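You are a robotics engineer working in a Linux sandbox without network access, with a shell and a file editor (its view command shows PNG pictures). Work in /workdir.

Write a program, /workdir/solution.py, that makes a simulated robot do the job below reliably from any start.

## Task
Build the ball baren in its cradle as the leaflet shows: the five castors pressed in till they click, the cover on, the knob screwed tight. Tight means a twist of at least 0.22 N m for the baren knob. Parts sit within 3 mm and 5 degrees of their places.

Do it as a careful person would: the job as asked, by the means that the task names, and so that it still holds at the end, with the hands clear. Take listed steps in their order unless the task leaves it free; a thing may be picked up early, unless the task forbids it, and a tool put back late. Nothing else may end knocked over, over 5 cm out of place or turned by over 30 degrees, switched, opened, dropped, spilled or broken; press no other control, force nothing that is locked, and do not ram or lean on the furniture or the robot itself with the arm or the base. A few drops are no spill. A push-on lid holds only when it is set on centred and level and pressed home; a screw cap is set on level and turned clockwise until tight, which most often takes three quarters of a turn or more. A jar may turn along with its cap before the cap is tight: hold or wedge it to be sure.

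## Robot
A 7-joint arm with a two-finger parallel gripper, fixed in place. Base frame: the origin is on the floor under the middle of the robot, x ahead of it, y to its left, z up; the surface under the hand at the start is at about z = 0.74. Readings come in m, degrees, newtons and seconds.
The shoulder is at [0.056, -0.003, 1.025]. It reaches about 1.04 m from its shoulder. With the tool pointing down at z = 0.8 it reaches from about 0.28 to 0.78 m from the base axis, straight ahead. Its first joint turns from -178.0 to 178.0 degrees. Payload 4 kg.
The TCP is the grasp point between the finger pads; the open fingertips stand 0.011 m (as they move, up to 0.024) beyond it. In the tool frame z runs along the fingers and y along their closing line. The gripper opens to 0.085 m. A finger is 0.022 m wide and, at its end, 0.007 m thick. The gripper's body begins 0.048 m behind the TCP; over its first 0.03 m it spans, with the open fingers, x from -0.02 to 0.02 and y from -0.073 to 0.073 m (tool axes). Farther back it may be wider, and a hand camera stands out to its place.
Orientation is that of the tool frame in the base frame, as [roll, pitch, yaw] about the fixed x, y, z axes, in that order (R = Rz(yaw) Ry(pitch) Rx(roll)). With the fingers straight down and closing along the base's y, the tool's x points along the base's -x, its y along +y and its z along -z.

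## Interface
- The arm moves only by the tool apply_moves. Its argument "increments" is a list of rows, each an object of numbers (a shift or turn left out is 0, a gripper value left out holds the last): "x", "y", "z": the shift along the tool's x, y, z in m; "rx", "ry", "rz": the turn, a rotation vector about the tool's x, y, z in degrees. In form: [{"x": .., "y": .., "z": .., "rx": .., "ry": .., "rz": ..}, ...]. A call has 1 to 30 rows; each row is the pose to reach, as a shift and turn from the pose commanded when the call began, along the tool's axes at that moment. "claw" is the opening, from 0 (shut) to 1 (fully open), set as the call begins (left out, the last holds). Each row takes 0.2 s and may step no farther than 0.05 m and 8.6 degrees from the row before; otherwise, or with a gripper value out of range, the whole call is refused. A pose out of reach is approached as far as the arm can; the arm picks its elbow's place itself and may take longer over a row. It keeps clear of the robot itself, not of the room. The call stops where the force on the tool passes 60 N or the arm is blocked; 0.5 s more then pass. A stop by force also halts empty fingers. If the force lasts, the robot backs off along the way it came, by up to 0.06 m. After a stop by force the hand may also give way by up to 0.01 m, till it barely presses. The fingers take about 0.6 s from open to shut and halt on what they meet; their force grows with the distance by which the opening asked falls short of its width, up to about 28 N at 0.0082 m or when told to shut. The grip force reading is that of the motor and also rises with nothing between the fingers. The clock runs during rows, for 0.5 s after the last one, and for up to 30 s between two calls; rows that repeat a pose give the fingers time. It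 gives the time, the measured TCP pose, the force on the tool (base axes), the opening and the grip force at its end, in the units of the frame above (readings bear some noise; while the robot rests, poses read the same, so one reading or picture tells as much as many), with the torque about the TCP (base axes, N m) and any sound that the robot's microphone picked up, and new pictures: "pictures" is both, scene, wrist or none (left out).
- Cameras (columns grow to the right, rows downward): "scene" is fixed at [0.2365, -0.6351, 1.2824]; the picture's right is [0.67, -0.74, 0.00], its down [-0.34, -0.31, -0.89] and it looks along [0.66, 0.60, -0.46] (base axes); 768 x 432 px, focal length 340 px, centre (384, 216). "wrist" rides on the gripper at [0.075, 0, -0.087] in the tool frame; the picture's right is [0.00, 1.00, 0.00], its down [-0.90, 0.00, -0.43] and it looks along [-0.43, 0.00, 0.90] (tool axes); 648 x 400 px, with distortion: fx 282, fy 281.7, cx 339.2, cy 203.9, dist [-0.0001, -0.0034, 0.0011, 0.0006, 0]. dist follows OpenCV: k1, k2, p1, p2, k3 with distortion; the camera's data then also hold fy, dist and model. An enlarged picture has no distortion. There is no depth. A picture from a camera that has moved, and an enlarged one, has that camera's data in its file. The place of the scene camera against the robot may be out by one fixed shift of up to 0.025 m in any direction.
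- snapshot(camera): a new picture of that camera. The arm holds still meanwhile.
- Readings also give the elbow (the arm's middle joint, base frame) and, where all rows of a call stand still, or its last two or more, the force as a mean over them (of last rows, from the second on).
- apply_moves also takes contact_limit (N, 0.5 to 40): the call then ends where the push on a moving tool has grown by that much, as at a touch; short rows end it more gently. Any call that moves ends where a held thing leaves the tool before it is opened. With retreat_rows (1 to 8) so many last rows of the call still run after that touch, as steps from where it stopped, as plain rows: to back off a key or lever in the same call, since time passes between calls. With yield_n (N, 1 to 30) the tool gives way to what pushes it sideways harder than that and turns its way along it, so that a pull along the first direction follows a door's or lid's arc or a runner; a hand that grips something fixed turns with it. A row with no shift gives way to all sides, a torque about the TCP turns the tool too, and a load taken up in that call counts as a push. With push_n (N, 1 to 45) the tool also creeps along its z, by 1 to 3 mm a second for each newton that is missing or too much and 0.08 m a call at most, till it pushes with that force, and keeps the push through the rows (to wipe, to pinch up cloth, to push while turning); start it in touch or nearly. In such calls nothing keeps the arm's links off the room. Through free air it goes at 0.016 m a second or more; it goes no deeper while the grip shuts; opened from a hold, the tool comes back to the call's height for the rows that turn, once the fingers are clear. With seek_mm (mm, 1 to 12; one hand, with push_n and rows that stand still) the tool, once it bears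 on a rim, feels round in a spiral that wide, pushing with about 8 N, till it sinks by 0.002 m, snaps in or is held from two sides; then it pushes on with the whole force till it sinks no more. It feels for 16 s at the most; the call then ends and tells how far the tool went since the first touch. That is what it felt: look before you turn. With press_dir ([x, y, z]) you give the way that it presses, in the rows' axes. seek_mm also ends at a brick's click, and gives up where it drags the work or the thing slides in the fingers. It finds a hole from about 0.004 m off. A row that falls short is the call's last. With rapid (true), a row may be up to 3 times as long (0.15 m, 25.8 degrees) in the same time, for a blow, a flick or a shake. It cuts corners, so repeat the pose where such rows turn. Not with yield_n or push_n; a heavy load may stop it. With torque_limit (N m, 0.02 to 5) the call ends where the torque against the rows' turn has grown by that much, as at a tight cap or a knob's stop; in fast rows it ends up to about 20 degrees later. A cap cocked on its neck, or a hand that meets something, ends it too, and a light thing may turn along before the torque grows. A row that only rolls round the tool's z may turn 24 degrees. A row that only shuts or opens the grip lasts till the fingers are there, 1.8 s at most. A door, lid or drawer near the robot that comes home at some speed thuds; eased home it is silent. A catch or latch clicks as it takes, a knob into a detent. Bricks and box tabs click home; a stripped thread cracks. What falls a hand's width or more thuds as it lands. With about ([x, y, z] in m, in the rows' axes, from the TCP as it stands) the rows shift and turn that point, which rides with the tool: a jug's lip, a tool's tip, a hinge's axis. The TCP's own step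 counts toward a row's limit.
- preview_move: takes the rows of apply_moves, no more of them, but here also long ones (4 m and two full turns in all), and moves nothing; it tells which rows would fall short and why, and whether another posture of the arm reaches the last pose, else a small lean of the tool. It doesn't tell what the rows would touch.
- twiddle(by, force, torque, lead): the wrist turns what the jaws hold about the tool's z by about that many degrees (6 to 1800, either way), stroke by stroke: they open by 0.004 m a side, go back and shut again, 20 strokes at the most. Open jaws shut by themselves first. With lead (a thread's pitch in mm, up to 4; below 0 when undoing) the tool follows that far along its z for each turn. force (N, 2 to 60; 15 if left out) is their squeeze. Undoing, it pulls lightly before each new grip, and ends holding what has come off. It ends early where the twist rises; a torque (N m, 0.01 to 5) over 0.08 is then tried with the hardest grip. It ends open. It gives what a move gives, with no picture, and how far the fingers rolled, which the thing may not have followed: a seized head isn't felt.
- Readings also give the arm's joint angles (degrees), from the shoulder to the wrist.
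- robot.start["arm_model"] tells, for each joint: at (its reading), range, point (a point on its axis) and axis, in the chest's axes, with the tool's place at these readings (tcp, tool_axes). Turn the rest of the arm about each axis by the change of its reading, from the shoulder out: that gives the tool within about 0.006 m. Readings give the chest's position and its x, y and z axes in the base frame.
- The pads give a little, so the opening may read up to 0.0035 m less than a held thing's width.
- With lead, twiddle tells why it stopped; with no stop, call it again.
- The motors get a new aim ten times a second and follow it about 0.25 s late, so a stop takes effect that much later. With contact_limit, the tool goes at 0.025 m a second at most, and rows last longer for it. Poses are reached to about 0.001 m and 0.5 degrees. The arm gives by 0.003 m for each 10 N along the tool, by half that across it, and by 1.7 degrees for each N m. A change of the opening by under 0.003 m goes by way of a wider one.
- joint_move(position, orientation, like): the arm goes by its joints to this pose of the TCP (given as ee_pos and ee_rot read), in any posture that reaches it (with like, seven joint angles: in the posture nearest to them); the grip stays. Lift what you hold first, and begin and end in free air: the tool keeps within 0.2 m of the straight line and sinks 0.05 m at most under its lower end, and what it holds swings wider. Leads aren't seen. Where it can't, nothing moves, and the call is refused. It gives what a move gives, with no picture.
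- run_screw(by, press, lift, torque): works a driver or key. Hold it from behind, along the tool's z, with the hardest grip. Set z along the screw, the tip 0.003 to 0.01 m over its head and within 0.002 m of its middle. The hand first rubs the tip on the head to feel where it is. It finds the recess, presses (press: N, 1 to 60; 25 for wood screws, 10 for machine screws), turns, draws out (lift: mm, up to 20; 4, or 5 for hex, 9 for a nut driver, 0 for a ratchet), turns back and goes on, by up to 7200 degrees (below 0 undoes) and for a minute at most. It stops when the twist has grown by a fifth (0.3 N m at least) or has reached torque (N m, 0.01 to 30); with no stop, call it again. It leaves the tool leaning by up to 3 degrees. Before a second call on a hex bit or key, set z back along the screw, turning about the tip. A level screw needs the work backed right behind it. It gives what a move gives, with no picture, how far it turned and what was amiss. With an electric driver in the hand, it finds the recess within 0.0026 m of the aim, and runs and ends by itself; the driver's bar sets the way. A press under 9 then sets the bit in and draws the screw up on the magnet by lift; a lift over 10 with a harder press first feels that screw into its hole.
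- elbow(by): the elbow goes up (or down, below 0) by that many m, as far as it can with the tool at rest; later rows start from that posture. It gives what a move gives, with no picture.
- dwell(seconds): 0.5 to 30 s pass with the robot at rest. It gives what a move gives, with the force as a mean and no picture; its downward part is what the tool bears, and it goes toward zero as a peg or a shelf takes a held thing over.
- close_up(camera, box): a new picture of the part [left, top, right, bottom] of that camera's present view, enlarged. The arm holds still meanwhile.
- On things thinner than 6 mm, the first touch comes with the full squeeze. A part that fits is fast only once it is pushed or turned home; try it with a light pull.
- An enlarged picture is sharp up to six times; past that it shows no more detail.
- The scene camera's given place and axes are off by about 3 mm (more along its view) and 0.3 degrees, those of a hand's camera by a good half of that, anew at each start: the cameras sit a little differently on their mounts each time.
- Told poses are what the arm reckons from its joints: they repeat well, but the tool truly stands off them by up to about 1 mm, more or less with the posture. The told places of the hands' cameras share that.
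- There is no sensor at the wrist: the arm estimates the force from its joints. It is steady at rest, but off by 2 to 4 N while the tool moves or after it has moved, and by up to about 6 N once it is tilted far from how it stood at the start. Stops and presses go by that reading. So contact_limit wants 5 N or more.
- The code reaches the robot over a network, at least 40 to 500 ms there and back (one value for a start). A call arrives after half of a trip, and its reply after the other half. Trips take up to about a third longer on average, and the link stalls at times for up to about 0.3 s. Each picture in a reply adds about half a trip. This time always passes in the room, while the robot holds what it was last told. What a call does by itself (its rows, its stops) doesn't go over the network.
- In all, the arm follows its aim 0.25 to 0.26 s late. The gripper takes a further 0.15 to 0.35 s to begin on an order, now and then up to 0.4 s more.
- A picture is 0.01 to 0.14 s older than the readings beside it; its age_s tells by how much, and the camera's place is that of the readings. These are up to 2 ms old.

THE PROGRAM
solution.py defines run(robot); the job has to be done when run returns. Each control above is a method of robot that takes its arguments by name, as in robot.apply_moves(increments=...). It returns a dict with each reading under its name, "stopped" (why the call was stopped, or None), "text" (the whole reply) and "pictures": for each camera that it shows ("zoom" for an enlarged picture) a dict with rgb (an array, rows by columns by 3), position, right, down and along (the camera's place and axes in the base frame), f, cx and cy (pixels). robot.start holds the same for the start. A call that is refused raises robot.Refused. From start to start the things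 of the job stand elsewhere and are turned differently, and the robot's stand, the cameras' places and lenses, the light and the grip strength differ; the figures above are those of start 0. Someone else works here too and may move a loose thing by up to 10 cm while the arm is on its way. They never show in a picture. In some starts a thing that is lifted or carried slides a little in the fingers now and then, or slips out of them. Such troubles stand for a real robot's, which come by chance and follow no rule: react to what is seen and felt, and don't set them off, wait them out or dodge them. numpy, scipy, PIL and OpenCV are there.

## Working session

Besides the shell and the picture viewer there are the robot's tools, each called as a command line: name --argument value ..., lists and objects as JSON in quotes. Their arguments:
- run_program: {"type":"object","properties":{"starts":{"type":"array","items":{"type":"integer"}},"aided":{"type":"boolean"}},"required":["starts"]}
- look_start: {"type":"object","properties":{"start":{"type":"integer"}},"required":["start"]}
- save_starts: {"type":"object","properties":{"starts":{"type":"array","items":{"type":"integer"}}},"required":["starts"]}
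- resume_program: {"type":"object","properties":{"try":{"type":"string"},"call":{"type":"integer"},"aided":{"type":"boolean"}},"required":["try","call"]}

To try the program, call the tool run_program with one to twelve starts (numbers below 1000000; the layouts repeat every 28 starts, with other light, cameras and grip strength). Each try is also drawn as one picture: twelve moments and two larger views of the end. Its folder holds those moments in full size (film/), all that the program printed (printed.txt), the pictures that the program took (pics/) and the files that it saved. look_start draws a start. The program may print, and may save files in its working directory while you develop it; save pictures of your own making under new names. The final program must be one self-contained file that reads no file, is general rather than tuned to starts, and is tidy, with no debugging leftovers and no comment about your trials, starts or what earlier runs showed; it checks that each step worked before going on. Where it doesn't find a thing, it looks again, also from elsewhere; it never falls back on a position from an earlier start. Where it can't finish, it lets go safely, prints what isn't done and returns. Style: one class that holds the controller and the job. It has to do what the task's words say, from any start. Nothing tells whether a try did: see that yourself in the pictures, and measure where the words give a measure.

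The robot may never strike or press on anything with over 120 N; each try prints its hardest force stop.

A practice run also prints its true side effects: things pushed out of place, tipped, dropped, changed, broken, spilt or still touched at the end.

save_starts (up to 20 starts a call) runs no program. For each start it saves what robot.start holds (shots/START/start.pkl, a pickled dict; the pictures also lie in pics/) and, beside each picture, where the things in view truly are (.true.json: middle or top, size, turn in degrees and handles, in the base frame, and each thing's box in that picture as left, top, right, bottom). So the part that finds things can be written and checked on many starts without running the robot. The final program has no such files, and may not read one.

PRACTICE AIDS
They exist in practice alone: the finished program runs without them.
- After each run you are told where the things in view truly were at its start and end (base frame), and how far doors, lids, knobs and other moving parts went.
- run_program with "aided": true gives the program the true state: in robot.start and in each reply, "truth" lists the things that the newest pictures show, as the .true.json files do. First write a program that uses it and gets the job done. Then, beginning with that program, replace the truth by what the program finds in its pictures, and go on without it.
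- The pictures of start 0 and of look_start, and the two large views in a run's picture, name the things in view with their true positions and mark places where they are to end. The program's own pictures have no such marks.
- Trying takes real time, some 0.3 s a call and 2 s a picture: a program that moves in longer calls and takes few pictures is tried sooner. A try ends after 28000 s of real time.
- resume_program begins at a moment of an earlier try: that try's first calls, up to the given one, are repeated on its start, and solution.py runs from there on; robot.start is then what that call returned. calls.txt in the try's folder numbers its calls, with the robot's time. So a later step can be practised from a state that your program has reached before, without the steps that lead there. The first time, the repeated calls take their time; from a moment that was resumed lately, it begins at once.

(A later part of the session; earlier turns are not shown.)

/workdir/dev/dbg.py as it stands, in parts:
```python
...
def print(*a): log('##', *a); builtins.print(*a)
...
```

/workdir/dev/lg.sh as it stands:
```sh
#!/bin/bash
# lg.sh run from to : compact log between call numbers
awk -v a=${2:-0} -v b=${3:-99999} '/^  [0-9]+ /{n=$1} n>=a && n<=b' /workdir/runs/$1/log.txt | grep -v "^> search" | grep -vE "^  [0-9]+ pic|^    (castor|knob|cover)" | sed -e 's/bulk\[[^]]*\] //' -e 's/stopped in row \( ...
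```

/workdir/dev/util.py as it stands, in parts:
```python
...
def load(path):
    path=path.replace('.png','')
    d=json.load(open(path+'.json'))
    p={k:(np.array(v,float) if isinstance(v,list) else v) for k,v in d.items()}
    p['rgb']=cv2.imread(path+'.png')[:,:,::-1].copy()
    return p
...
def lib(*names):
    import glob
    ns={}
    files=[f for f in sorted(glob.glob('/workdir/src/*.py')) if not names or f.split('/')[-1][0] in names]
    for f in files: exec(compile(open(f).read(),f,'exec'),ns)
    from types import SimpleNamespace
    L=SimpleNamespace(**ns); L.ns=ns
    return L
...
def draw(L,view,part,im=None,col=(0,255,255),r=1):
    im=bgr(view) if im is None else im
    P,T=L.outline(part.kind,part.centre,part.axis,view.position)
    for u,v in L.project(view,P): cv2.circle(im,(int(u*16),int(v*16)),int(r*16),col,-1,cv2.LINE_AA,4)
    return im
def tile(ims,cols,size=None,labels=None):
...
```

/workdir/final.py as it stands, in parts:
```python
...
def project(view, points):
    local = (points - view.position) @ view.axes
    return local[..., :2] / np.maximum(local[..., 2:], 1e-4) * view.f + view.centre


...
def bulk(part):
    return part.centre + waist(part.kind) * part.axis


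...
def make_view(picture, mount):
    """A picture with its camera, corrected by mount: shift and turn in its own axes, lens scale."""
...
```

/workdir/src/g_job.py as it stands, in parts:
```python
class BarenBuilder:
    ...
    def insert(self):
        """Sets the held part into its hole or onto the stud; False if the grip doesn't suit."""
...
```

View /workdir/runs/015_start0/film.png

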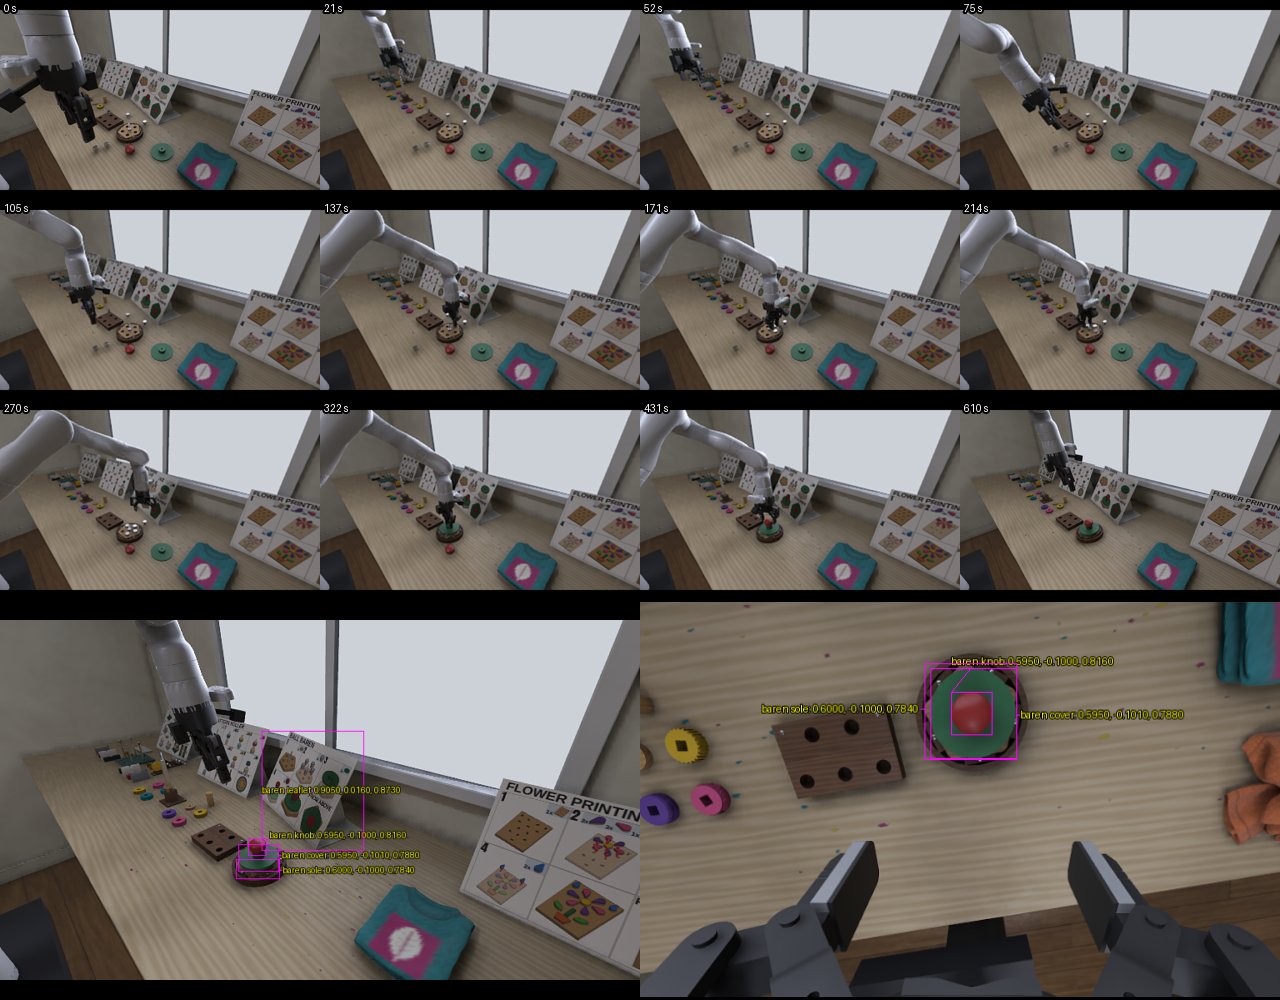

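```bash
cd /workdir; grep -n "^> pick knob" runs/015_start0/log.txt; W=200 dev/lg.sh 015_start0 235 310 | sed -e 's/ j\[[^]]*\]//'
```

```text
301:> pick knob call 236
  235 14 conta=5 e[0.5 -0.3 159.8][0.1 -0.2 -0.1] t335.2 p[0.5605 -0.0948 0.8072] F[-1 0 2] Mz0.09 o0.0 STOP4 
   excess -0.2
  236 2 e[0.1 -0.2 159.7][0.1 -0.3 -0.1] t336.1 p[0.5602 -0.0946 0.8371] F[-0 -0 -1] Mz0.15 o0.0 
> pick knob call 236
  237 1 claw=1.0 e[0.2 -0.1 159.6][0.1 -0.3 -0.1] t338.0 p[0.5603 -0.0945 0.8370] F[-0 -1 -1] Mz0.13 o0.0852 
  239 7 e[0.0 -0.2 159.5][0.1 0.0 0.1] t340.0 p[0.5152 -0.2080 0.8416] F[0 -0 2] Mz0.16 o0.0852 
> examine knob c[0.5154 -0.2083 0.7537] a[-0.01 0.03 1.00] s0.93 call 239
  242 5 e[0.6 0.1 160.2][-0.1 -0.0 -0.1] t342.1 p[0.4366 -0.1723 0.8622] F[0 -1 0] Mz0.21 o0.0852 
   truth [0.515, -0.207, 0.756] 0 tool [0.0440 -0.0015 0.1292]
   -> knob c[0.5153 -0.2079 0.7560] a[-0.03 0.01 1.00] s0.80
  244 1 claw=0.64 e[0.5 0.1 160.2][-0.0 0.1 -0.1] t343.6 p[0.4365 -0.1723 0.8622] F[-1 -1 0] Mz0.21 o0.0544 
  245 5 e[0.6 0.1 160.4][-0.1 0.0 0.0] t345.2 p[0.5150 -0.2075 0.8138] F[-1 1 1] Mz0.03 o0.0544 
  246 14 conta=8 e[0.2 -0.3 159.4][-0.1 0.1 0.0] t348.6 p[0.5146 -0.2078 0.7726] F[-1 0 1] Mz0.17 o0.0544 
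  247 1 claw=0.0 e[0.6 -0.2 159.5][-0.1 0.0 0.0] t350.4 p[0.5150 -0.2077 0.7727] F[0 -0 2] Mz0.18 o0.046 
  248 3 e[0.3 0.1 159.7][-0.1 0.1 0.0] t351.8 p[0.5147 -0.2075 0.8129] F[-0 -1 -1] Mz0.14 o0.0456 
> insert call 248
  250 7 e[0.8 0.2 160.5][-0.2 -0.2 -0.2] t353.8 p[0.5958 -0.1008 0.8619] F[0 -1 1] Mz0.22 o0.0456 
> examine_held call 250
   truth [0.595, -0.101, 0.846] 2 tool [-0.0008 0.0003 0.0159]
   was knob c[0.0001 -0.0000 0.0166] a[-0.00 0.00 -1.00] s0.00 
   now knob c[-0.0011 0.0000 0.0167] a[0.00 -0.00 -1.00] s0.00 tilt 0.1
  252 1 e[-0.2 0.3 159.4][0.2 0.1 0.0] t355.1 p[0.5954 -0.1008 0.8487] F[1 1 1] Mz0.13 o0.0456 
  253 1 e[0.1 -0.4 159.9][0.1 0.1 0.2] t355.9 p[0.5968 -0.1017 0.8503] F[-0 -1 -0] Mz0.13 o0.0456 
  254 1 e[0.7 0.0 160.5][-0.0 0.1 -0.1] t356.6 p[0.5970 -0.1005 0.8504] F[-0 -0 1] Mz0.12 o0.0456 
  255 13 conta=7 e[0.0 -0.1 168.7][0.1 0.1 -0.1] t359.3 p[0.5964 -0.1006 0.8396] F[1 -0 2] Mz0.07 o0.0456 STOP11 
  256 21 torqu=0.4 e[0.5 0.5 168.5][-0.1 0.0 0.2] t365.6 p[0.5951 -0.1006 0.8394] F[-0 0 2] Mz0.11 o0.0456 
  257 1 claw=0.61 e[0.5 0.5 168.5][-0.1 0.0 -0.3] t367.1 p[0.5951 -0.1006 0.8394] F[-0 -0 2] Mz0.1 o0.0524 
  258 2 e[0.5 0.3 168.2][-0.1 -0.1 -0.3] t368.0 p[0.5951 -0.1008 0.8691] F[-2 1 -0] Mz0.1 o0.0524 
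> screw_tight knob c[0.5959 -0.0999 0.8227] a[-0.00 0.00 1.00] s1.00  call 258
  259 1 claw=0.68 e[0.7 0.3 168.5][-0.1 -0.1 -0.3] t369.2 p[0.5953 -0.1008 0.8694] F[-1 1 0] Mz0.16 o0.0584 
  260 elbow by=0.2 e[0.9 0.2 168.7][-0.1 -0.1 -0.3] t371.1 p[0.5955 -0.1009 0.8696] F[1 -0 -0] Mz0.09 o0.0584 REACH: row 1
  262 22 e[-0.1 -0.3 168.7][-0.0 0.1 0.1] t376.1 p[0.5944 -0.1013 0.8703] F[0 0 -1] Mz0.16 o0.0584 
  263 3 e[0.4 -0.2 168.9][0.1 -0.1 -0.0] t377.3 p[0.5960 -0.1007 0.8705] F[-1 0 -0] Mz0.14 o0.0584 
  264 11 conta=8 e[0.5 0.5 168.6][0.1 -0.1 -0.1] t380.0 p[0.5960 -0.1000 0.8402] F[0 -0 3] Mz0.31 o0.0584 
  265 twiddle by=720 force=20 torqu=0.3 lead=1.25 e[0.0 0.0 0.0][0.0 0.0 0.0] t430.6 p[0.5951 -0.0999 0.8393] F[-1 -0 -1] Mz0.1 o0.068 fingers rolled: 720.0 | strokes: 5
  266 twiddle by=720 force=20 torqu=0.3 lead=1.25 e[0.0 0.0 0.0][0.0 0.0 0.0] t490.7 p[0.5952 -0.0999 0.8385] F[-0 -1 1] Mz0.01 o0.0676 fingers rolled: 720.0 | strokes: 5
  267 twiddle by=720 force=20 torqu=0.3 lead=1.25 e[0.0 0.0 0.0][0.0 0.0 0.0] t557.0 p[0.5949 -0.0994 0.8378] F[-1 -1 0] Mz0.02 o0.068 fingers rolled: 614.0 | strokes: 6 | stopp
  268 1 claw=0.0 e[0.0 0.0 0.1][0.0 0.0 0.0] t558.8 p[0.5949 -0.0994 0.8379] F[0 0 0] Mz-0.03 o0.0444 
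  269 1 e[0.0 -0.1 0.1][-0.0 0.0 0.3] t559.6 p[0.5949 -0.0995 0.8379] F[-1 -0 1] Mz0.12 o0.0444 
  270 1 e[0.1 -0.2 0.1][0.1 0.0 0.3] t560.3 p[0.5950 -0.0996 0.8379] F[-0 -1 0] Mz0.21 o0.0444 
  271 1 e[0.0 0.0 0.1][0.1 0.1 0.8] t561.1 p[0.5949 -0.0994 0.8379] F[-1 0 -1] Mz0.45 o0.0444 
  272 1 claw=0.68 e[0.1 -0.1 0.1][0.1 0.1 0.3] t562.2 p[0.5950 -0.0995 0.8379] F[0 -1 0] Mz0.18 o0.0588 
  273 3 e[0.2 -0.3 0.5][0.1 -0.0 0.3] t563.4 p[0.5951 -0.0996 0.8783] F[-0 -1 -2] Mz0.1 o0.0588 
## Trying again: the knob took only 0.27 N m.
  274 1 claw=1.0 e[0.2 -0.3 0.4][0.1 0.1 0.3] t564.6 p[0.5951 -0.0996 0.8782] F[-1 -1 -1] Mz0.1 o0.0848 
  276 8 e[0.3 0.5 0.9][-0.1 -0.0 0.1] t566.8 p[0.5508 -0.0912 1.0504] F[1 -0 0] Mz0.14 o0.0848 
  279 6 e[-0.2 -0.1 0.6][-0.1 -0.1 0.2] t569.2 p[0.5388 -0.0918 0.9397] F[-1 -1 1] Mz0.16 o0.0848 
> examine knob c[0.5930 -0.1008 0.7981] a[0.00 -0.00 1.00] s0.56 call 279
  282 5 e[-0.2 0.4 0.6][-0.3 0.1 0.2] t571.8 p[0.4861 -0.0804 0.9599] F[1 -1 0] Mz0.28 o0.0848 
   truth [0.595, -0.1, 0.816] 0 tool [0.0401 -0.0015 0.1770]
   -> knob c[0.5958 -0.1008 0.8142] a[-0.01 0.00 1.00] s0.93
> screw_tight knob c[0.5958 -0.1008 0.8142] a[-0.01 0.00 1.00] s0.93  call 283
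  284 1 claw=0.68 e[0.0 0.4 0.4][-0.3 0.1 0.2] t573.1 p[0.4863 -0.0804 0.9597] F[-0 -1 0] Mz0.27 o0.058 
  286 8 e[0.4 0.1 -0.5][-0.1 0.2 0.0] t575.3 p[0.5960 -0.1010 0.8610] F[-0 -0 2] Mz0.14 o0.058 
  287 11 conta=8 e[0.1 0.0 -0.5][-0.1 0.1 -0.1] t578.1 p[0.5958 -0.1010 0.8310] F[-0 -0 2] Mz0.17 o0.058 
  288 twiddle by=720 force=20 torqu=0.3 lead=1.25 e[0.0 0.0 0.0][0.0 0.0 0.0] t590.8 p[0.5954 -0.1001 0.8315] F[0 -1 -0] Mz0.08 o0.068 fingers rolled: 1.0 | strokes: 2 | stoppe
  289 1 claw=0.0 e[0.0 0.0 0.1][0.0 0.0 0.0] t592.7 p[0.5954 -0.1001 0.8316] F[-0 -0 0] Mz0.14 o0.0456 
  290 1 e[0.0 -0.1 0.1][-0.0 -0.0 0.3] t593.5 p[0.5954 -0.1002 0.8316] F[0 0 1] Mz0.16 o0.0456 
  291 1 e[0.1 -0.1 0.1][-0.0 -0.0 0.4] t594.2 p[0.5955 -0.1002 0.8316] F[0 -0 -0] Mz0.18 o0.0456 
  292 1 e[0.1 0.0 0.1][-0.0 -0.0 0.8] t595.0 p[0.5955 -0.1001 0.8316] F[-0 -1 0] Mz0.53 o0.0456 
  293 1 claw=0.68 e[0.1 0.1 0.1][-0.0 -0.0 0.3] t595.9 p[0.5955 -0.1000 0.8316] F[-0 -0 0] Mz0.17 o0.058 
  294 3 e[0.1 -0.3 0.1][-0.0 -0.0 0.3] t597.1 p[0.5955 -0.1004 0.8716] F[-0 -0 -1] Mz0.09 o0.058 
> press    call 294
  295 1 claw=0.0 e[0.2 -0.4 -0.1][-0.0 -0.0 0.3] t598.6 p[0.5956 -0.1005 0.8714] F[0 -0 -1] Mz0.06 o0.0 
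  297 4 e[0.1 -0.1 -0.2][0.2 -0.1 0.4] t600.0 p[0.5953 -0.1005 0.8703] F[-0 -1 0] Mz0.19 o0.0 
  298 14 conta=6 e[-0.2 -0.5 6.1][0.2 -0.1 0.4] t603.3 p[0.5950 -0.1010 0.8566] F[-1 1 2] Mz0.15 o0.0 STOP14 
  299 9 conta=5 e[-0.3 -0.5 18.1][0.2 -0.1 0.4] t604.6 p[0.5949 -0.1010 0.8566] F[-1 1 1] Mz0.28 o0.0 STOP4 
   excess 0.2
  300 2 e[-0.0 -0.6 17.5][0.2 -0.1 0.4] t605.5 p[0.5952 -0.1010 0.8860] F[-0 0 -1] Mz0.19 o0.0 
  301 3 e[0.2 -0.2 18.5][0.2 -0.2 0.4] t606.7 p[0.5955 -0.1004 0.9370] F[-1 -1 -1] Mz0.08 o0.0 
  302 1 claw=1.0 e[0.2 -0.2 18.3][0.2 -0.1 -0.1] t608.3 p[0.5955 -0.1004 0.9368] F[-0 -1 -1] Mz0.12 o0.0848 
  304 7 e[0.2 -1.0 18.2][-0.1 0.0 -0.1] t610.3 p[0.5251 -0.0889 1.0500] F[1 -1 -1] Mz0.17 o0.0848 
## The baren is built and its knob is tight.
```

```bash
cd /workdir && sed -i "s/| cut -c1/| sed -e 's\/ e\\\\[[^]]*\\\\]\\\\[[^]]*\\\\]\/\/' | cut -c1/" dev/lg.sh && cat dev/lg.sh | tail -1 && grep -n "^##" runs/015_start12/log.txt | head -3; W=150 dev/lg.sh 015_start12 195 290 | grep -v "^> examine "
```

```text
awk -v a=${2:-0} -v b=${3:-99999} '/^  [0-9]+ /{n=$1} n>=a && n<=b' /workdir/runs/$1/log.txt | grep -v "^> search" | grep -vE "^  [0-9]+ pic|^    (castor|knob|cover)" | sed -e 's/bulk\[[^]]*\] //' -e 's/stopped in row \([0-9]*\): the force[^|]*/STOP\1 /' -e 's/apply_m incre=//' -e 's/joints allow[^|]*//' -e 's/out of reach, approached as far as the arm can/REACH/' -e 's/; the commanded[^|]*//' | sed -e 's/ e\[[^]]*\]\[[^]]*\]//' | cut -c1-${W:-170}
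164:## Trying again: the fingers didn't get the castor squarely.
199:## Trying again: the castor needs another grip.
214:## Trying again: the castor lies otherwise than was thought.
  195 1 claw=0.38 t378.6 p[0.3799 0.3810 0.8358] F[1 -0 -0] Mz-0.12 o0.0315 j[35 41 -23 92 20 50 -19] 
  196 2 t380.0 p[0.3800 0.3818 0.8054] F[-1 -1 -1] Mz-0.01 o0.0319 j[36 44 -23 93 21 47 -21] 
  197 14 conta=8 t383.8 p[0.3800 0.3813 0.7656] F[-1 0 1] Mz-0.04 o0.0315 j[37 48 -21 95 23 42 -22] 
  198 1 claw=0.0 t385.4 p[0.3809 0.3824 0.7661] F[1 -1 -0] Mz-0.1 o0.0239 j[38 48 -20 94 23 42 -23] 
  199 3 t387.0 p[0.3799 0.3819 0.8067] F[-0 -1 0] Mz-0.1 o0.0239 j[36 44 -22 93 21 47 -21] 
> insert call 199
## Trying again: the castor needs another grip.
  200 3 t388.7 p[0.3806 0.3813 0.8463] F[-1 -0 -2] Mz-0.04 o0.0239 j[36 40 -24 91 19 52 -20] 
> set_down call 200
  202 18 t394.9 p[0.4031 0.3062 0.7897] F[0 1 -0] Mz-0.18 o0.0236 j[82 69 24 76 26 79 -129] 
  203 17 conta=5 t399.3 p[0.4030 0.3054 0.7646] F[-1 0 0] Mz0.01 o0.0236 j[81 72 24 75 25 78 -130] 
  204 1 claw=0.35 t401.2 p[0.4030 0.3054 0.7649] F[-1 0 0] Mz0.02 o0.0296 j[81 72 24 75 25 78 -130] 
  205 2 t402.6 p[0.4029 0.3052 0.7943] F[-0 0 0] Mz-0.11 o0.0296 j[82 69 24 76 26 79 -128] 
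> pick castor call 205
  206 1 claw=1.0 t405.5 p[0.4031 0.3055 0.7945] F[-0 0 1] Mz-0.05 o0.0851 j[82 69 24 76 26 79 -128] 
  208 11 t409.3 p[0.4142 0.2920 0.8461] F[-1 0 -0] Mz-0.13 o0.0851 j[43 39 5 91 -3 60 -93] 
   truth [0.407, 0.303, 0.752] 90 tool [-0.0154 -0.0149 0.0926]
   -> castor c[0.4119 0.2949 0.7520] a[0.55 -0.84 0.00] s0.85
## Trying again: the castor lies otherwise than was thought.
  210 3 t412.0 p[0.4137 0.2920 0.8867] F[-0 -0 -2] Mz-0.01 o0.0847 j[42 36 4 88 -1 65 -94] 
> pick castor call 210
  211 1 claw=1.0 t413.9 p[0.4139 0.2920 0.8862] F[-1 -0 -2] Mz0.03 o0.0847 j[42 36 4 88 -1 65 -94] 
  213 22 t419.8 p[0.4191 0.2896 0.8523] F[-1 0 -0] Mz-0.13 o0.0851 j[-8 55 -48 89 4 60 50] 
  214 7 t422.4 p[0.4201 0.2879 0.8388] F[-0 -0 -2] Mz-0.15 o0.0847 j[-17 68 -62 88 13 61 84] 
   truth [0.407, 0.303, 0.752] 90 tool [-0.0467 0.0126 0.0748]
## Trying again: the castor isn't where it was.
  216 3 t425.5 p[0.4195 0.2877 0.8798] F[-2 0 -1] Mz-0.48 o0.0851 j[-18 65 -64 87 11 64 83] 
  217 elbow by=0.2 t428.6 p[0.4195 0.2877 0.8798] F[-0 0 -1] Mz-0.1 o0.0847 j[7 47 -11 88 -34 72 121] REACH: row 1
  219 16 t433.4 p[0.3984 0.2821 1.0501] F[0 0 -1] Mz0.01 o0.0847 j[50 18 14 84 -5 78 5] 
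  222 6 t437.1 p[0.3774 0.2760 0.9398] F[1 -0 -0] Mz-0.16 o0.0851 j[52 22 14 101 -6 58 6] 
   truth [0.407, 0.303, 0.752] 90 tool [0.0407 -0.0015 0.1877]
   -> castor c[0.4116 0.2951 0.7520] a[0.55 -0.83 0.00] s0.85
> pick castor call 223
  224 1 claw=1.0 t440.2 p[0.3773 0.2759 0.9397] F[1 -0 0] Mz-0.15 o0.0847 j[52 22 14 101 -6 58 6] 
  226 16 t444.9 p[0.4195 0.2883 0.8398] F[-2 0 -2] Mz-0.09 o0.0847 j[3 52 -19 89 -28 66 119] 
   truth [0.407, 0.303, 0.752] 90 tool [-0.0478 0.0132 0.0750]
   -> castor c[0.4113 0.2953 0.7520] a[0.55 -0.83 0.00] s0.84
  228 1 claw=0.38 t447.8 p[0.4195 0.2883 0.8401] F[-1 0 -1] Mz-0.07 o0.0315 j[3 52 -19 89 -28 66 119] 
  229 2 t449.2 p[0.4188 0.2893 0.8098] F[-2 -1 -2] Mz-0.3 o0.0315 j[2 56 -19 89 -28 63 121] 
  230 1 t450.4 p[0.4198 0.2885 0.8107] F[-2 -1 -2] Mz-0.35 o0.0319 j[2 55 -19 89 -28 63 121] 
  231 14 conta=8 t454.2 p[0.4194 0.2882 0.7694] F[-0 -1 0] Mz-0.16 o0.0315 j[4 60 -17 89 -29 60 125] 
  232 1 claw=0.0 t456.2 p[0.4197 0.2880 0.7706] F[-1 -0 -1] Mz-0.25 o0.0239 j[4 60 -17 88 -29 60 124] 
  233 3 t457.9 p[0.4197 0.2877 0.8103] F[-1 0 -2] Mz-0.17 o0.0239 j[3 55 -18 89 -28 64 122] 
> insert call 233
  234 PREVIEW would fall short: row 28, 29, 30 (row 28: joint 7 at its end (1 is at the shoulder); short by 0.001 m and 55.0 degrees; another posture 
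  235 PREVIEW would fall short: row 27, 28, 29, 30 (row 27: joint 7 at its end (1 is at the shoulder); short by 0.001 m and 46.0 degrees; another post
  237 22 t465.0 p[0.5365 0.3533 0.8187] F[-2 -1 -2] Mz-0.35 o0.0239 j[21 61 11 67 -53 79 -16] 
  238 6 t467.2 p[0.5641 0.3664 0.8223] F[-0 -1 -1] Mz-0.19 o0.0239 j[23 63 17 61 -59 82 -51] 
> examine_held call 238
   truth [0.556, 0.382, 0.802] 0 tool [0.0019 -0.0006 0.0268]
   was castor c[-0.0051 0.0000 0.0198] a[-0.71 0.00 -0.71] s0.00 
   now castor c[-0.0032 0.0000 0.0208] a[-0.70 -0.00 -0.71] s0.00 tilt 0.3
## Trying again: the castor needs another grip.
  240 3 t470.5 p[0.5652 0.3661 0.8621] F[-1 0 -1] Mz-0.36 o0.0239 j[23 60 17 60 -57 85 -55] 
> set_down call 240
  242 22 t481.9 p[0.4358 0.3177 0.8206] F[-1 0 -1] Mz0.05 o0.0239 j[58 58 18 64 4 85 20] 
  243 5 t483.9 p[0.4118 0.3060 0.7986] F[0 1 -1] Mz-0.04 o0.0239 j[62 64 14 63 13 90 34] 
  244 18 conta=5 t488.5 p[0.4121 0.3064 0.7738] F[0 1 -0] Mz-0.1 o0.0239 j[62 67 14 63 12 88 33] 
  245 1 claw=0.35 t490.6 p[0.4121 0.3064 0.7738] F[0 1 -1] Mz-0.08 o0.03 j[62 67 14 63 12 88 33] 
  246 2 t492.0 p[0.4122 0.3064 0.8038] F[-0 0 -0] Mz-0.02 o0.03 j[62 64 14 63 13 90 34] 
> pick castor call 246
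  247 1 claw=1.0 t495.2 p[0.4122 0.3065 0.8038] F[-0 0 -0] Mz-0.04 o0.0851 j[62 64 14 63 13 90 34] 
  249 17 t500.1 p[0.4092 0.2886 0.8511] F[-0 -0 -1] Mz0.0 o0.0851 j[64 32 30 109 -17 38 -26] 
   truth [0.412, 0.288, 0.754] 0 tool [-0.0102 0.0008 0.0966]
   -> castor c[0.4125 0.2874 0.7615] a[-0.00 -0.00 1.00] s0.87
  251 1 claw=0.38 t503.1 p[0.4091 0.2899 0.8505] F[1 0 -1] Mz0.01 o0.0319 j[64 32 31 108 -19 39 -24] 
  252 2 t504.6 p[0.4103 0.2862 0.8217] F[-1 -0 -1] Mz-0.03 o0.0319 j[62 35 29 110 -21 34 -22] 
  253 1 t505.8 p[0.4091 0.2880 0.8212] F[-0 -1 -1] Mz0.0 o0.0319 j[63 35 29 110 -20 34 -23] 
  254 1 t507.2 p[0.4097 0.2879 0.8214] F[0 -1 -0] Mz-0.04 o0.0319 j[63 35 29 110 -21 34 -23] 
  255 14 conta=8 t511.0 p[0.4099 0.2876 0.7813] F[-0 -0 0] Mz-0.01 o0.0319 j[60 40 25 112 -23 28 -21] 
  256 1 claw=0.0 t512.8 p[0.4099 0.2877 0.7816] F[-0 -0 0] Mz0.0 o0.0239 j[60 40 25 112 -23 28 -21] 
  257 3 t514.5 p[0.4100 0.2871 0.8225] F[0 -1 -1] Mz-0.17 o0.0239 j[63 35 29 110 -20 34 -24] 
> insert call 257
  259 8 t517.6 p[0.5219 0.4133 0.8217] F[-2 -0 -1] Mz-0.02 o0.0239 j[55 50 22 75 -18 51 -10] 
> examine_held call 259
   truth [0.524, 0.414, 0.793] 1 tool [-0.0017 0.0002 0.0287]
   was castor c[-0.0001 0.0000 0.0200] a[0.14 0.00 -0.99] s0.00 
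   now castor c[-0.0001 0.0000 0.0200] a[0.13 0.00 -0.99] s0.00 tilt 0.5
  261 1 t520.6 p[0.5218 0.4133 0.8091] F[-1 1 0] Mz-0.02 o0.0239 j[54 51 22 75 -19 50 -10] 
  262 14 conta=7 t524.4 p[0.5228 0.4132 0.7916] F[2 1 4] Mz0.03 o0.0239 j[54 53 21 75 -19 48 -10] heard: snap
  263 1 claw=0.35 t526.5 p[0.5228 0.4131 0.7915] F[0 -0 1] Mz-0.01 o0.0304 j[54 53 21 76 -19 48 -10] 
  264 2 t527.9 p[0.5220 0.4133 0.8190] F[1 0 1] Mz0.05 o0.0304 j[54 50 22 75 -18 51 -10] 
  265 3 t529.6 p[0.5222 0.4136 0.8599] F[0 0 0] Mz-0.13 o0.0304 j[54 48 22 72 -17 57 -11] 
> press    call 265
  266 1 claw=0.0 t531.2 p[0.5227 0.4132 0.8594] F[0 0 -0] Mz-0.14 o0.0 j[54 48 22 72 -17 57 -11] 
  268 6 t534.0 p[0.5246 0.4138 0.8217] F[0 0 -1] Mz0.06 o0.0 j[48 54 15 63 -14 64 6] 
  269 19 conta=6 t538.8 p[0.5237 0.4135 0.8008] F[-1 -0 0] Mz-0.09 o0.0 j[48 56 15 64 -14 62 6] STOP19 
  270 14 conta=14 t541.4 p[0.5239 0.4135 0.8008] F[-1 -1 -0] Mz-0.06 o0.0 j[48 56 15 64 -14 62 6] STOP8 
   excess 0.3
  271 2 t542.9 p[0.5240 0.4141 0.8310] F[1 1 -2] Mz0.02 o0.0 j[48 54 15 62 -13 65 6] 
> pick castor call 271
  272 1 claw=1.0 t545.4 p[0.5241 0.4141 0.8303] F[0 0 -1] Mz0.1 o0.0851 j[48 54 15 62 -13 65 6] 
  274 7 t548.4 p[0.4868 0.4500 0.9404] F[0 0 -1] Mz-0.07 o0.0851 j[53 40 13 70 -10 61 8] 
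   truth [0.528, 0.508, 0.752] 90 tool [0.0360 -0.0091 0.1979]
   -> castor c[0.5234 0.5067 0.7520] a[-0.75 0.66 0.00] s0.61
  276 1 claw=1.0 t551.7 p[0.4870 0.4499 0.9402] F[0 0 -1] Mz-0.05 o0.0851 j[53 40 13 70 -10 61 8] 
  278 16 t556.4 p[0.5218 0.5040 0.8414] F[-0 -1 -0] Mz-0.05 o0.0851 j[60 56 31 60 -30 61 -72] 
   truth [0.528, 0.508, 0.752] 90 tool [0.0020 0.0084 0.0893]
   -> castor c[0.5341 0.5013 0.7520] a[0.75 -0.66 0.00] s0.84
## Trying again: the castor lies otherwise than was thought.
  280 3 t559.6 p[0.5218 0.5040 0.8816] F[-0 -0 -0] Mz-0.14 o0.0851 j[60 54 32 57 -29 66 -74] 
> pick castor call 280
  282 15 t564.7 p[0.4985 0.4633 0.9404] F[-0 -0 -1] Mz0.02 o0.0851 j[53 46 15 57 -12 73 6] 
   truth [0.528, 0.508, 0.752] 90 tool [0.0354 -0.0088 0.1924]
   -> castor c[0.5338 0.5017 0.7520] a[0.75 -0.66 0.00] s0.87
  284 1 claw=1.0 t567.3 p[0.4986 0.4634 0.9401] F[-0 -0 -0] Mz0.04 o0.0851 j[53 46 15 57 -12 73 6] 
## Trying again: there is no room for the hand.
> pick castor call 284
  286 4 t570.3 p[0.4757 0.4389 0.9400] F[0 -0 -1] Mz-0.11 o0.0851 j[55 35 14 81 -11 51 9] 
   truth [0.528, 0.508, 0.752] 90 tool [0.0346 -0.0099 0.2039]
   -> castor c[0.5298 0.4972 0.7520] a[0.74 -0.67 -0.00] s0.74
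  288 1 claw=1.0 t573.0 p[0.4757 0.4390 0.9401] F[0 0 0] Mz-0.11 o0.0851 j[55 35 14 81 -11 51 9] 
## Trying again: there is no room for the hand.
> pick castor call 288
  290 4 t576.0 p[0.4945 0.4587 0.9402] F[-1 -0 -0] Mz-0.02 o0.0851 j[54 46 16 58 -12 73 7] 
```

```bash
cd /workdir && cat dev/util.py; W=150 dev/lg.sh 015_start12 290 360 | grep -E "^##|->|truth|STOP|PREV"; W=150 dev/lg.sh 015_start12 120 194 | grep -E "^##|->|truth|STOP|PREV|claw=0.0|was|now"
```

```text
import json, numpy as np, cv2
def load(path):
    path=path.replace('.png','')
    d=json.load(open(path+'.json'))
    p={k:(np.array(v,float) if isinstance(v,list) else v) for k,v in d.items()}
    p['rgb']=cv2.imread(path+'.png')[:,:,::-1].copy()
    return p
def proj(p,P):
    d=np.asarray(P,float)-p['position']; z=d@p['along']
    return np.stack([p['cx']+p['f']*(d@p['right'])/z,p['cy']+p.get('fy',p['f'])*(d@p['down'])/z],-1)
def plane(p,o,a,b,half,res):
    """resample picture on plane o + u a + v b"""
    g=np.arange(-half,half+res/2,res)
    P=np.array(o)+g[None,:,None]*np.array(a)-g[:,None,None]*np.array(b)
    uv=proj(p,P).astype(np.float32)
    return cv2.remap(p['rgb'][:,:,::-1].copy(),uv[...,0],uv[...,1],cv2.INTER_CUBIC)
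def grid(im,half,res,step=0.005):
    im=im.copy(); n=im.shape[0]
    for k in range(-int(half/step),int(half/step)+1):
        c=int(round((k*step+half)/res))
        im[c%n,::4]=(0,255,255); im[::4,c%n]=(0,255,255)
        cv2.putText(im,f'{k*step*1000:.0f}',(c+2,12),0,0.4,(0,255,255)); cv2.putText(im,f'{-k*step*1000:.0f}',(2,c-2),0,0.4,(0,255,255))
    return im
def side(p,o,half,res,step=0.005):
    d=np.array(o)-p['position']; d[2]=0; d/=np.linalg.norm(d)
    a=np.cross(d,[0,0,1.])
    return grid(plane(p,o,a,[0,0,1.],half,res),half,res,step)
def lib(*names):
    import glob
    ns={}
    files=[f for f in sorted(glob.glob('/workdir/src/*.py')) if not names or f.split('/')[-1][0] in names]
    for f in files: exec(compile(open(f).read(),f,'exec'),ns)
    from types import SimpleNamespace
    L=SimpleNamespace(**ns); L.ns=ns
    return L
def bgr(view): return np.clip(view.image-20,0,255).astype(np.uint8)[:,:,::-1].copy()
def draw(L,view,part,im=None,col=(0,255,255),r=1):
    im=bgr(view) if im is None else im
    P,T=L.outline(part.kind,part.centre,part.axis,view.position)
    for u,v in L.project(view,P): cv2.circle(im,(int(u*16),int(v*16)),int(r*16),col,-1,cv2.LINE_AA,4)
    return im
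def tile(ims,cols,size=None,labels=None):
    if size: ims=[cv2.resize(i,size,interpolation=cv2.INTER_AREA) for i in ims]
    h=max(i.shape[0] for i in ims);w=max(i.shape[1] for i in ims)
    M=np.zeros(((len(ims)+cols-1)//cols*h,cols*w,3),np.uint8)
    for k,i in enumerate(ims):
        M[k//cols*h:k//cols*h+i.shape[0],k%cols*w:k%cols*w+i.shape[1]]=i
        if labels: cv2.putText(M,labels[k],(k%cols*w+2,k//cols*h+12),0,0.4,(0,255,255),1)
    return M
   truth [0.528, 0.508, 0.752] 90 tool [0.0436 -0.0102 0.1923]
   -> castor c[0.5286 0.4964 0.7520] a[0.70 -0.72 -0.00] s0.55
   truth [0.528, 0.508, 0.752] 90 tool [0.0106 0.0071 0.0886]
   -> castor c[0.5335 0.5023 0.7520] a[0.75 -0.66 0.00] s0.79
## Trying again: the castor lies otherwise than was thought.
   truth [0.528, 0.508, 0.752] 90 tool [0.0199 0.0010 0.0855]
   -> castor c[0.5336 0.5023 0.7520] a[0.75 -0.66 0.00] s0.81
  303 14 conta=8 t599.4 p[0.5255 0.5102 0.7820] F[-1 0 1] Mz0.09 o0.0315 j[56 69 6 38 10 74 82] STOP14 
## Trying again: the fingers met something on their way to the castor.
   truth [0.528, 0.508, 0.752] 90 tool [0.0357 -0.0088 0.1921]
   -> castor c[0.5341 0.5015 0.7520] a[0.75 -0.66 0.00] s0.88
## Trying again: there is no room for the hand.
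   truth [0.528, 0.508, 0.752] 90 tool [0.0364 -0.0092 0.1873]
   -> castor c[0.5341 0.5016 0.7520] a[0.75 -0.66 0.00] s0.90
## Trying again: there is no room for the hand.
   truth [0.528, 0.508, 0.752] 90 tool [0.0336 -0.0098 0.2134]
   -> castor c[0.5232 0.5067 0.7520] a[-0.76 0.65 0.00] s0.63
   truth [0.528, 0.508, 0.752] 90 tool [0.0153 0.0047 0.0869]
   -> castor c[0.5333 0.5020 0.7520] a[0.75 -0.66 0.00] s0.81
## Trying again: the castor lies otherwise than was thought.
   truth [0.528, 0.508, 0.752] 90 tool [0.0368 -0.0094 0.1920]
   -> castor c[0.5255 0.4992 0.7520] a[-0.69 -0.72 -0.00] s0.65
## Trying again: there is no room for the hand.
   truth [0.528, 0.508, 0.752] 90 tool [0.0441 -0.0046 0.1934]
   -> castor c[0.5339 0.5016 0.7520] a[0.75 -0.66 0.00] s0.89
## Trying again: there is no room for the hand.
   truth [0.528, 0.508, 0.752] 90 tool [0.0327 -0.0079 0.2049]
   -> castor c[0.5232 0.5068 0.7520] a[-0.75 0.66 0.00] s0.64
   truth [0.528, 0.508, 0.752] 90 tool [-0.0066 -0.0041 0.0898]
   -> castor c[0.5344 0.5015 0.7520] a[0.75 -0.66 -0.00] s0.90
## Trying again: the castor lies otherwise than was thought.
   truth [0.528, 0.508, 0.752] 90 tool [0.0356 -0.0095 0.1913]
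   -> castor c[0.5340 0.5015 0.7520] a[0.75 -0.66 0.00] s0.90
## Trying again: there is no room for the hand.
   truth [0.528, 0.508, 0.752] 90 tool [0.0351 -0.0096 0.1971]
   -> castor c[0.5341 0.5016 0.7520] a[0.75 -0.66 0.00] s0.88
## Trying again: there is no room for the hand.
   truth [0.528, 0.508, 0.752] 90 tool [0.0354 -0.0101 0.1978]
   -> castor c[0.5296 0.4967 0.7520] a[0.73 -0.68 -0.00] s0.61
## Trying again: there is no room for the hand.
## Not done, still to be fitted: 1 castor(s), 1 cover(s), 1 knob(s).
  121 1 claw=0.0 t225.3 p[0.5956 0.4022 0.8194] F[-0 -0 -1] Mz-0.05 o0.0 j[45 62 23 47 -22 74 -67] 
  124 19 conta=6 t233.1 p[0.5958 0.4022 0.8009] F[-0 -0 0] Mz-0.07 o0.0 j[43 63 19 47 -18 72 -39] STOP19 
  125 14 conta=14 t235.9 p[0.5960 0.4023 0.8009] F[0 -1 1] Mz-0.04 o0.0 j[43 63 19 47 -18 72 -39] STOP9 
   truth [0.432, 0.315, 0.754] 0 tool [0.0014 -0.0010 0.0980]
   -> castor c[0.4318 0.3143 0.7615] a[0.00 0.00 1.00] s0.76
  134 1 claw=0.0 t254.4 p[0.4321 0.3141 0.7815] F[-1 -1 -1] Mz0.01 o0.0 j[44 43 6 98 -6 39 2] 
## Trying again: the fingers didn't get the castor squarely.
   truth [0.38, 0.383, 0.754] 180 tool [0.0367 -0.0012 0.1890]
   -> castor c[0.3797 0.3817 0.7455] a[-0.00 -0.00 -1.00] s0.90
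   truth [0.509, 0.589, 0.754] 0 tool [-0.0197 -0.0000 0.0945]
   -> castor c[0.5093 0.5885 0.7615] a[-0.00 -0.00 1.00] s0.85
  151 1 claw=0.0 t285.6 p[0.5053 0.5844 0.7809] F[-1 -1 -1] Mz-0.02 o0.0239 j[55 62 4 54 -3 49 -4] 
   truth [0.545, 0.454, 0.794] 0 tool [-0.0018 0.0000 0.0283]
   was castor c[0.0007 0.0000 0.0198] a[0.26 0.00 -0.97] s0.00 
   now castor c[0.0022 0.0000 0.0184] a[-0.14 -0.00 -0.99] s0.00 tilt 22.8
## Trying again: the castor needs another grip.
  159 18 conta=5 t304.0 p[0.2533 0.4506 0.7803] F[-1 1 -0] Mz-0.06 o0.0239 j[68 46 8 90 -14 50 -33] STOP18 
   truth [0.26, 0.45, 0.751] 74 tool [-0.0044 0.0048 0.1016]
   -> castor c[0.2677 0.4512 0.7531] a[0.93 0.23 0.28] s0.83
## Trying again: the castor lies otherwise than was thought.
   truth [0.26, 0.45, 0.751] 74 tool [0.0288 -0.0007 0.0864]
   -> castor c[0.2683 0.4514 0.7531] a[0.93 0.23 0.28] s0.80
  174 1 claw=0.0 t332.1 p[0.2781 0.4530 0.7703] F[-0 0 -1] Mz-0.03 o0.0236 j[56 60 5 69 -23 76 -27] 
   truth [0.544, 0.453, 0.799] 0 tool [-0.0069 -0.0001 0.0255]
   was castor c[-0.0003 -0.0000 0.0199] a[0.71 0.00 -0.71] s0.00 
   now castor c[-0.0018 0.0000 0.0215] a[0.72 0.00 -0.70] s0.00 tilt 0.5
  184 1 claw=0.0 t351.3 p[0.5308 0.4559 0.8585] F[1 0 0] Mz-0.02 o0.0 j[90 60 52 84 2 33 -75] 
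  188 19 conta=6 t364.8 p[0.5446 0.4535 0.8010] F[-1 0 -1] Mz-0.03 o0.0 j[32 66 -34 48 32 73 42] heard: snap | STOP19 
  189 14 conta=14 t367.5 p[0.5446 0.4537 0.8010] F[-0 0 -1] Mz-0.1 o0.0 j[32 66 -34 48 32 73 42] STOP8 
   truth [0.38, 0.383, 0.754] 180 tool [0.0015 -0.0009 0.0821]
   -> castor c[0.3802 0.3821 0.7455] a[-0.00 -0.00 -1.00] s0.80
```

```bash
cd /workdir && cat > dev/recs.py <<'EOF'
import sys, pickle, numpy as np, cv2
sys.path.insert(0,'/workdir/dev')
from util import *
from types import SimpleNamespace as NS
L=lib()
KIND={k.name:k for k in L.KINDS}
def recs(run): return pickle.load(open(f'/workdir/runs/{run}/rec.pkl','rb'))
def view_of(r):
    v=L.make_view(r['pic'],r['mount'])
    if r['name']=='examine_held':
        p,a=r['pose']; v=NS(image=v.image,f=v.f,centre=v.centre,position=(v.position-p)@a,axes=a.T@v.axes)
    return v
def crop(v,im,pt,half):
    u=L.project(v,pt); h=int(half*v.f/np.linalg.norm(pt-v.position))
    return cv2.getRectSubPix(im,(2*h,2*h),(float(u[0]),float(u[1])))
if __name__=='__main__':
    d=recs(sys.argv[1]); ims=[];labs=[]
    for r in d['rec']:
        if r['call'] in map(int,sys.argv[2:]):
            v=view_of(r); p=NS(kind=KIND[r['kind']],centre=r['centre'],axis=r['axis'])
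            ims.append(crop(v,draw(L,v,p),L.bulk(p),0.012+1.4*p.kind.size)); labs.append(f"{r['name']} {r['call']}")
    print([r['call'] for r in d['rec']])
    cv2.imwrite('/tmp/v.png',tile(ims,4,(300,300),labs))
EOF
python3 dev/recs.py 015_start12 155 215 275 279 283 287 291 227
```

```text
[63, 66, 69, 72, 75, 78, 81, 85, 93, 107, 116, 130, 143, 147, 155, 165, 170, 178, 194, 209, 215, 223, 227, 239, 250, 260, 275, 279, 283, 287, 291, 295, 300, 308, 312, 316, 320, 324, 328, 332, 336, 341, 345, 349]
```

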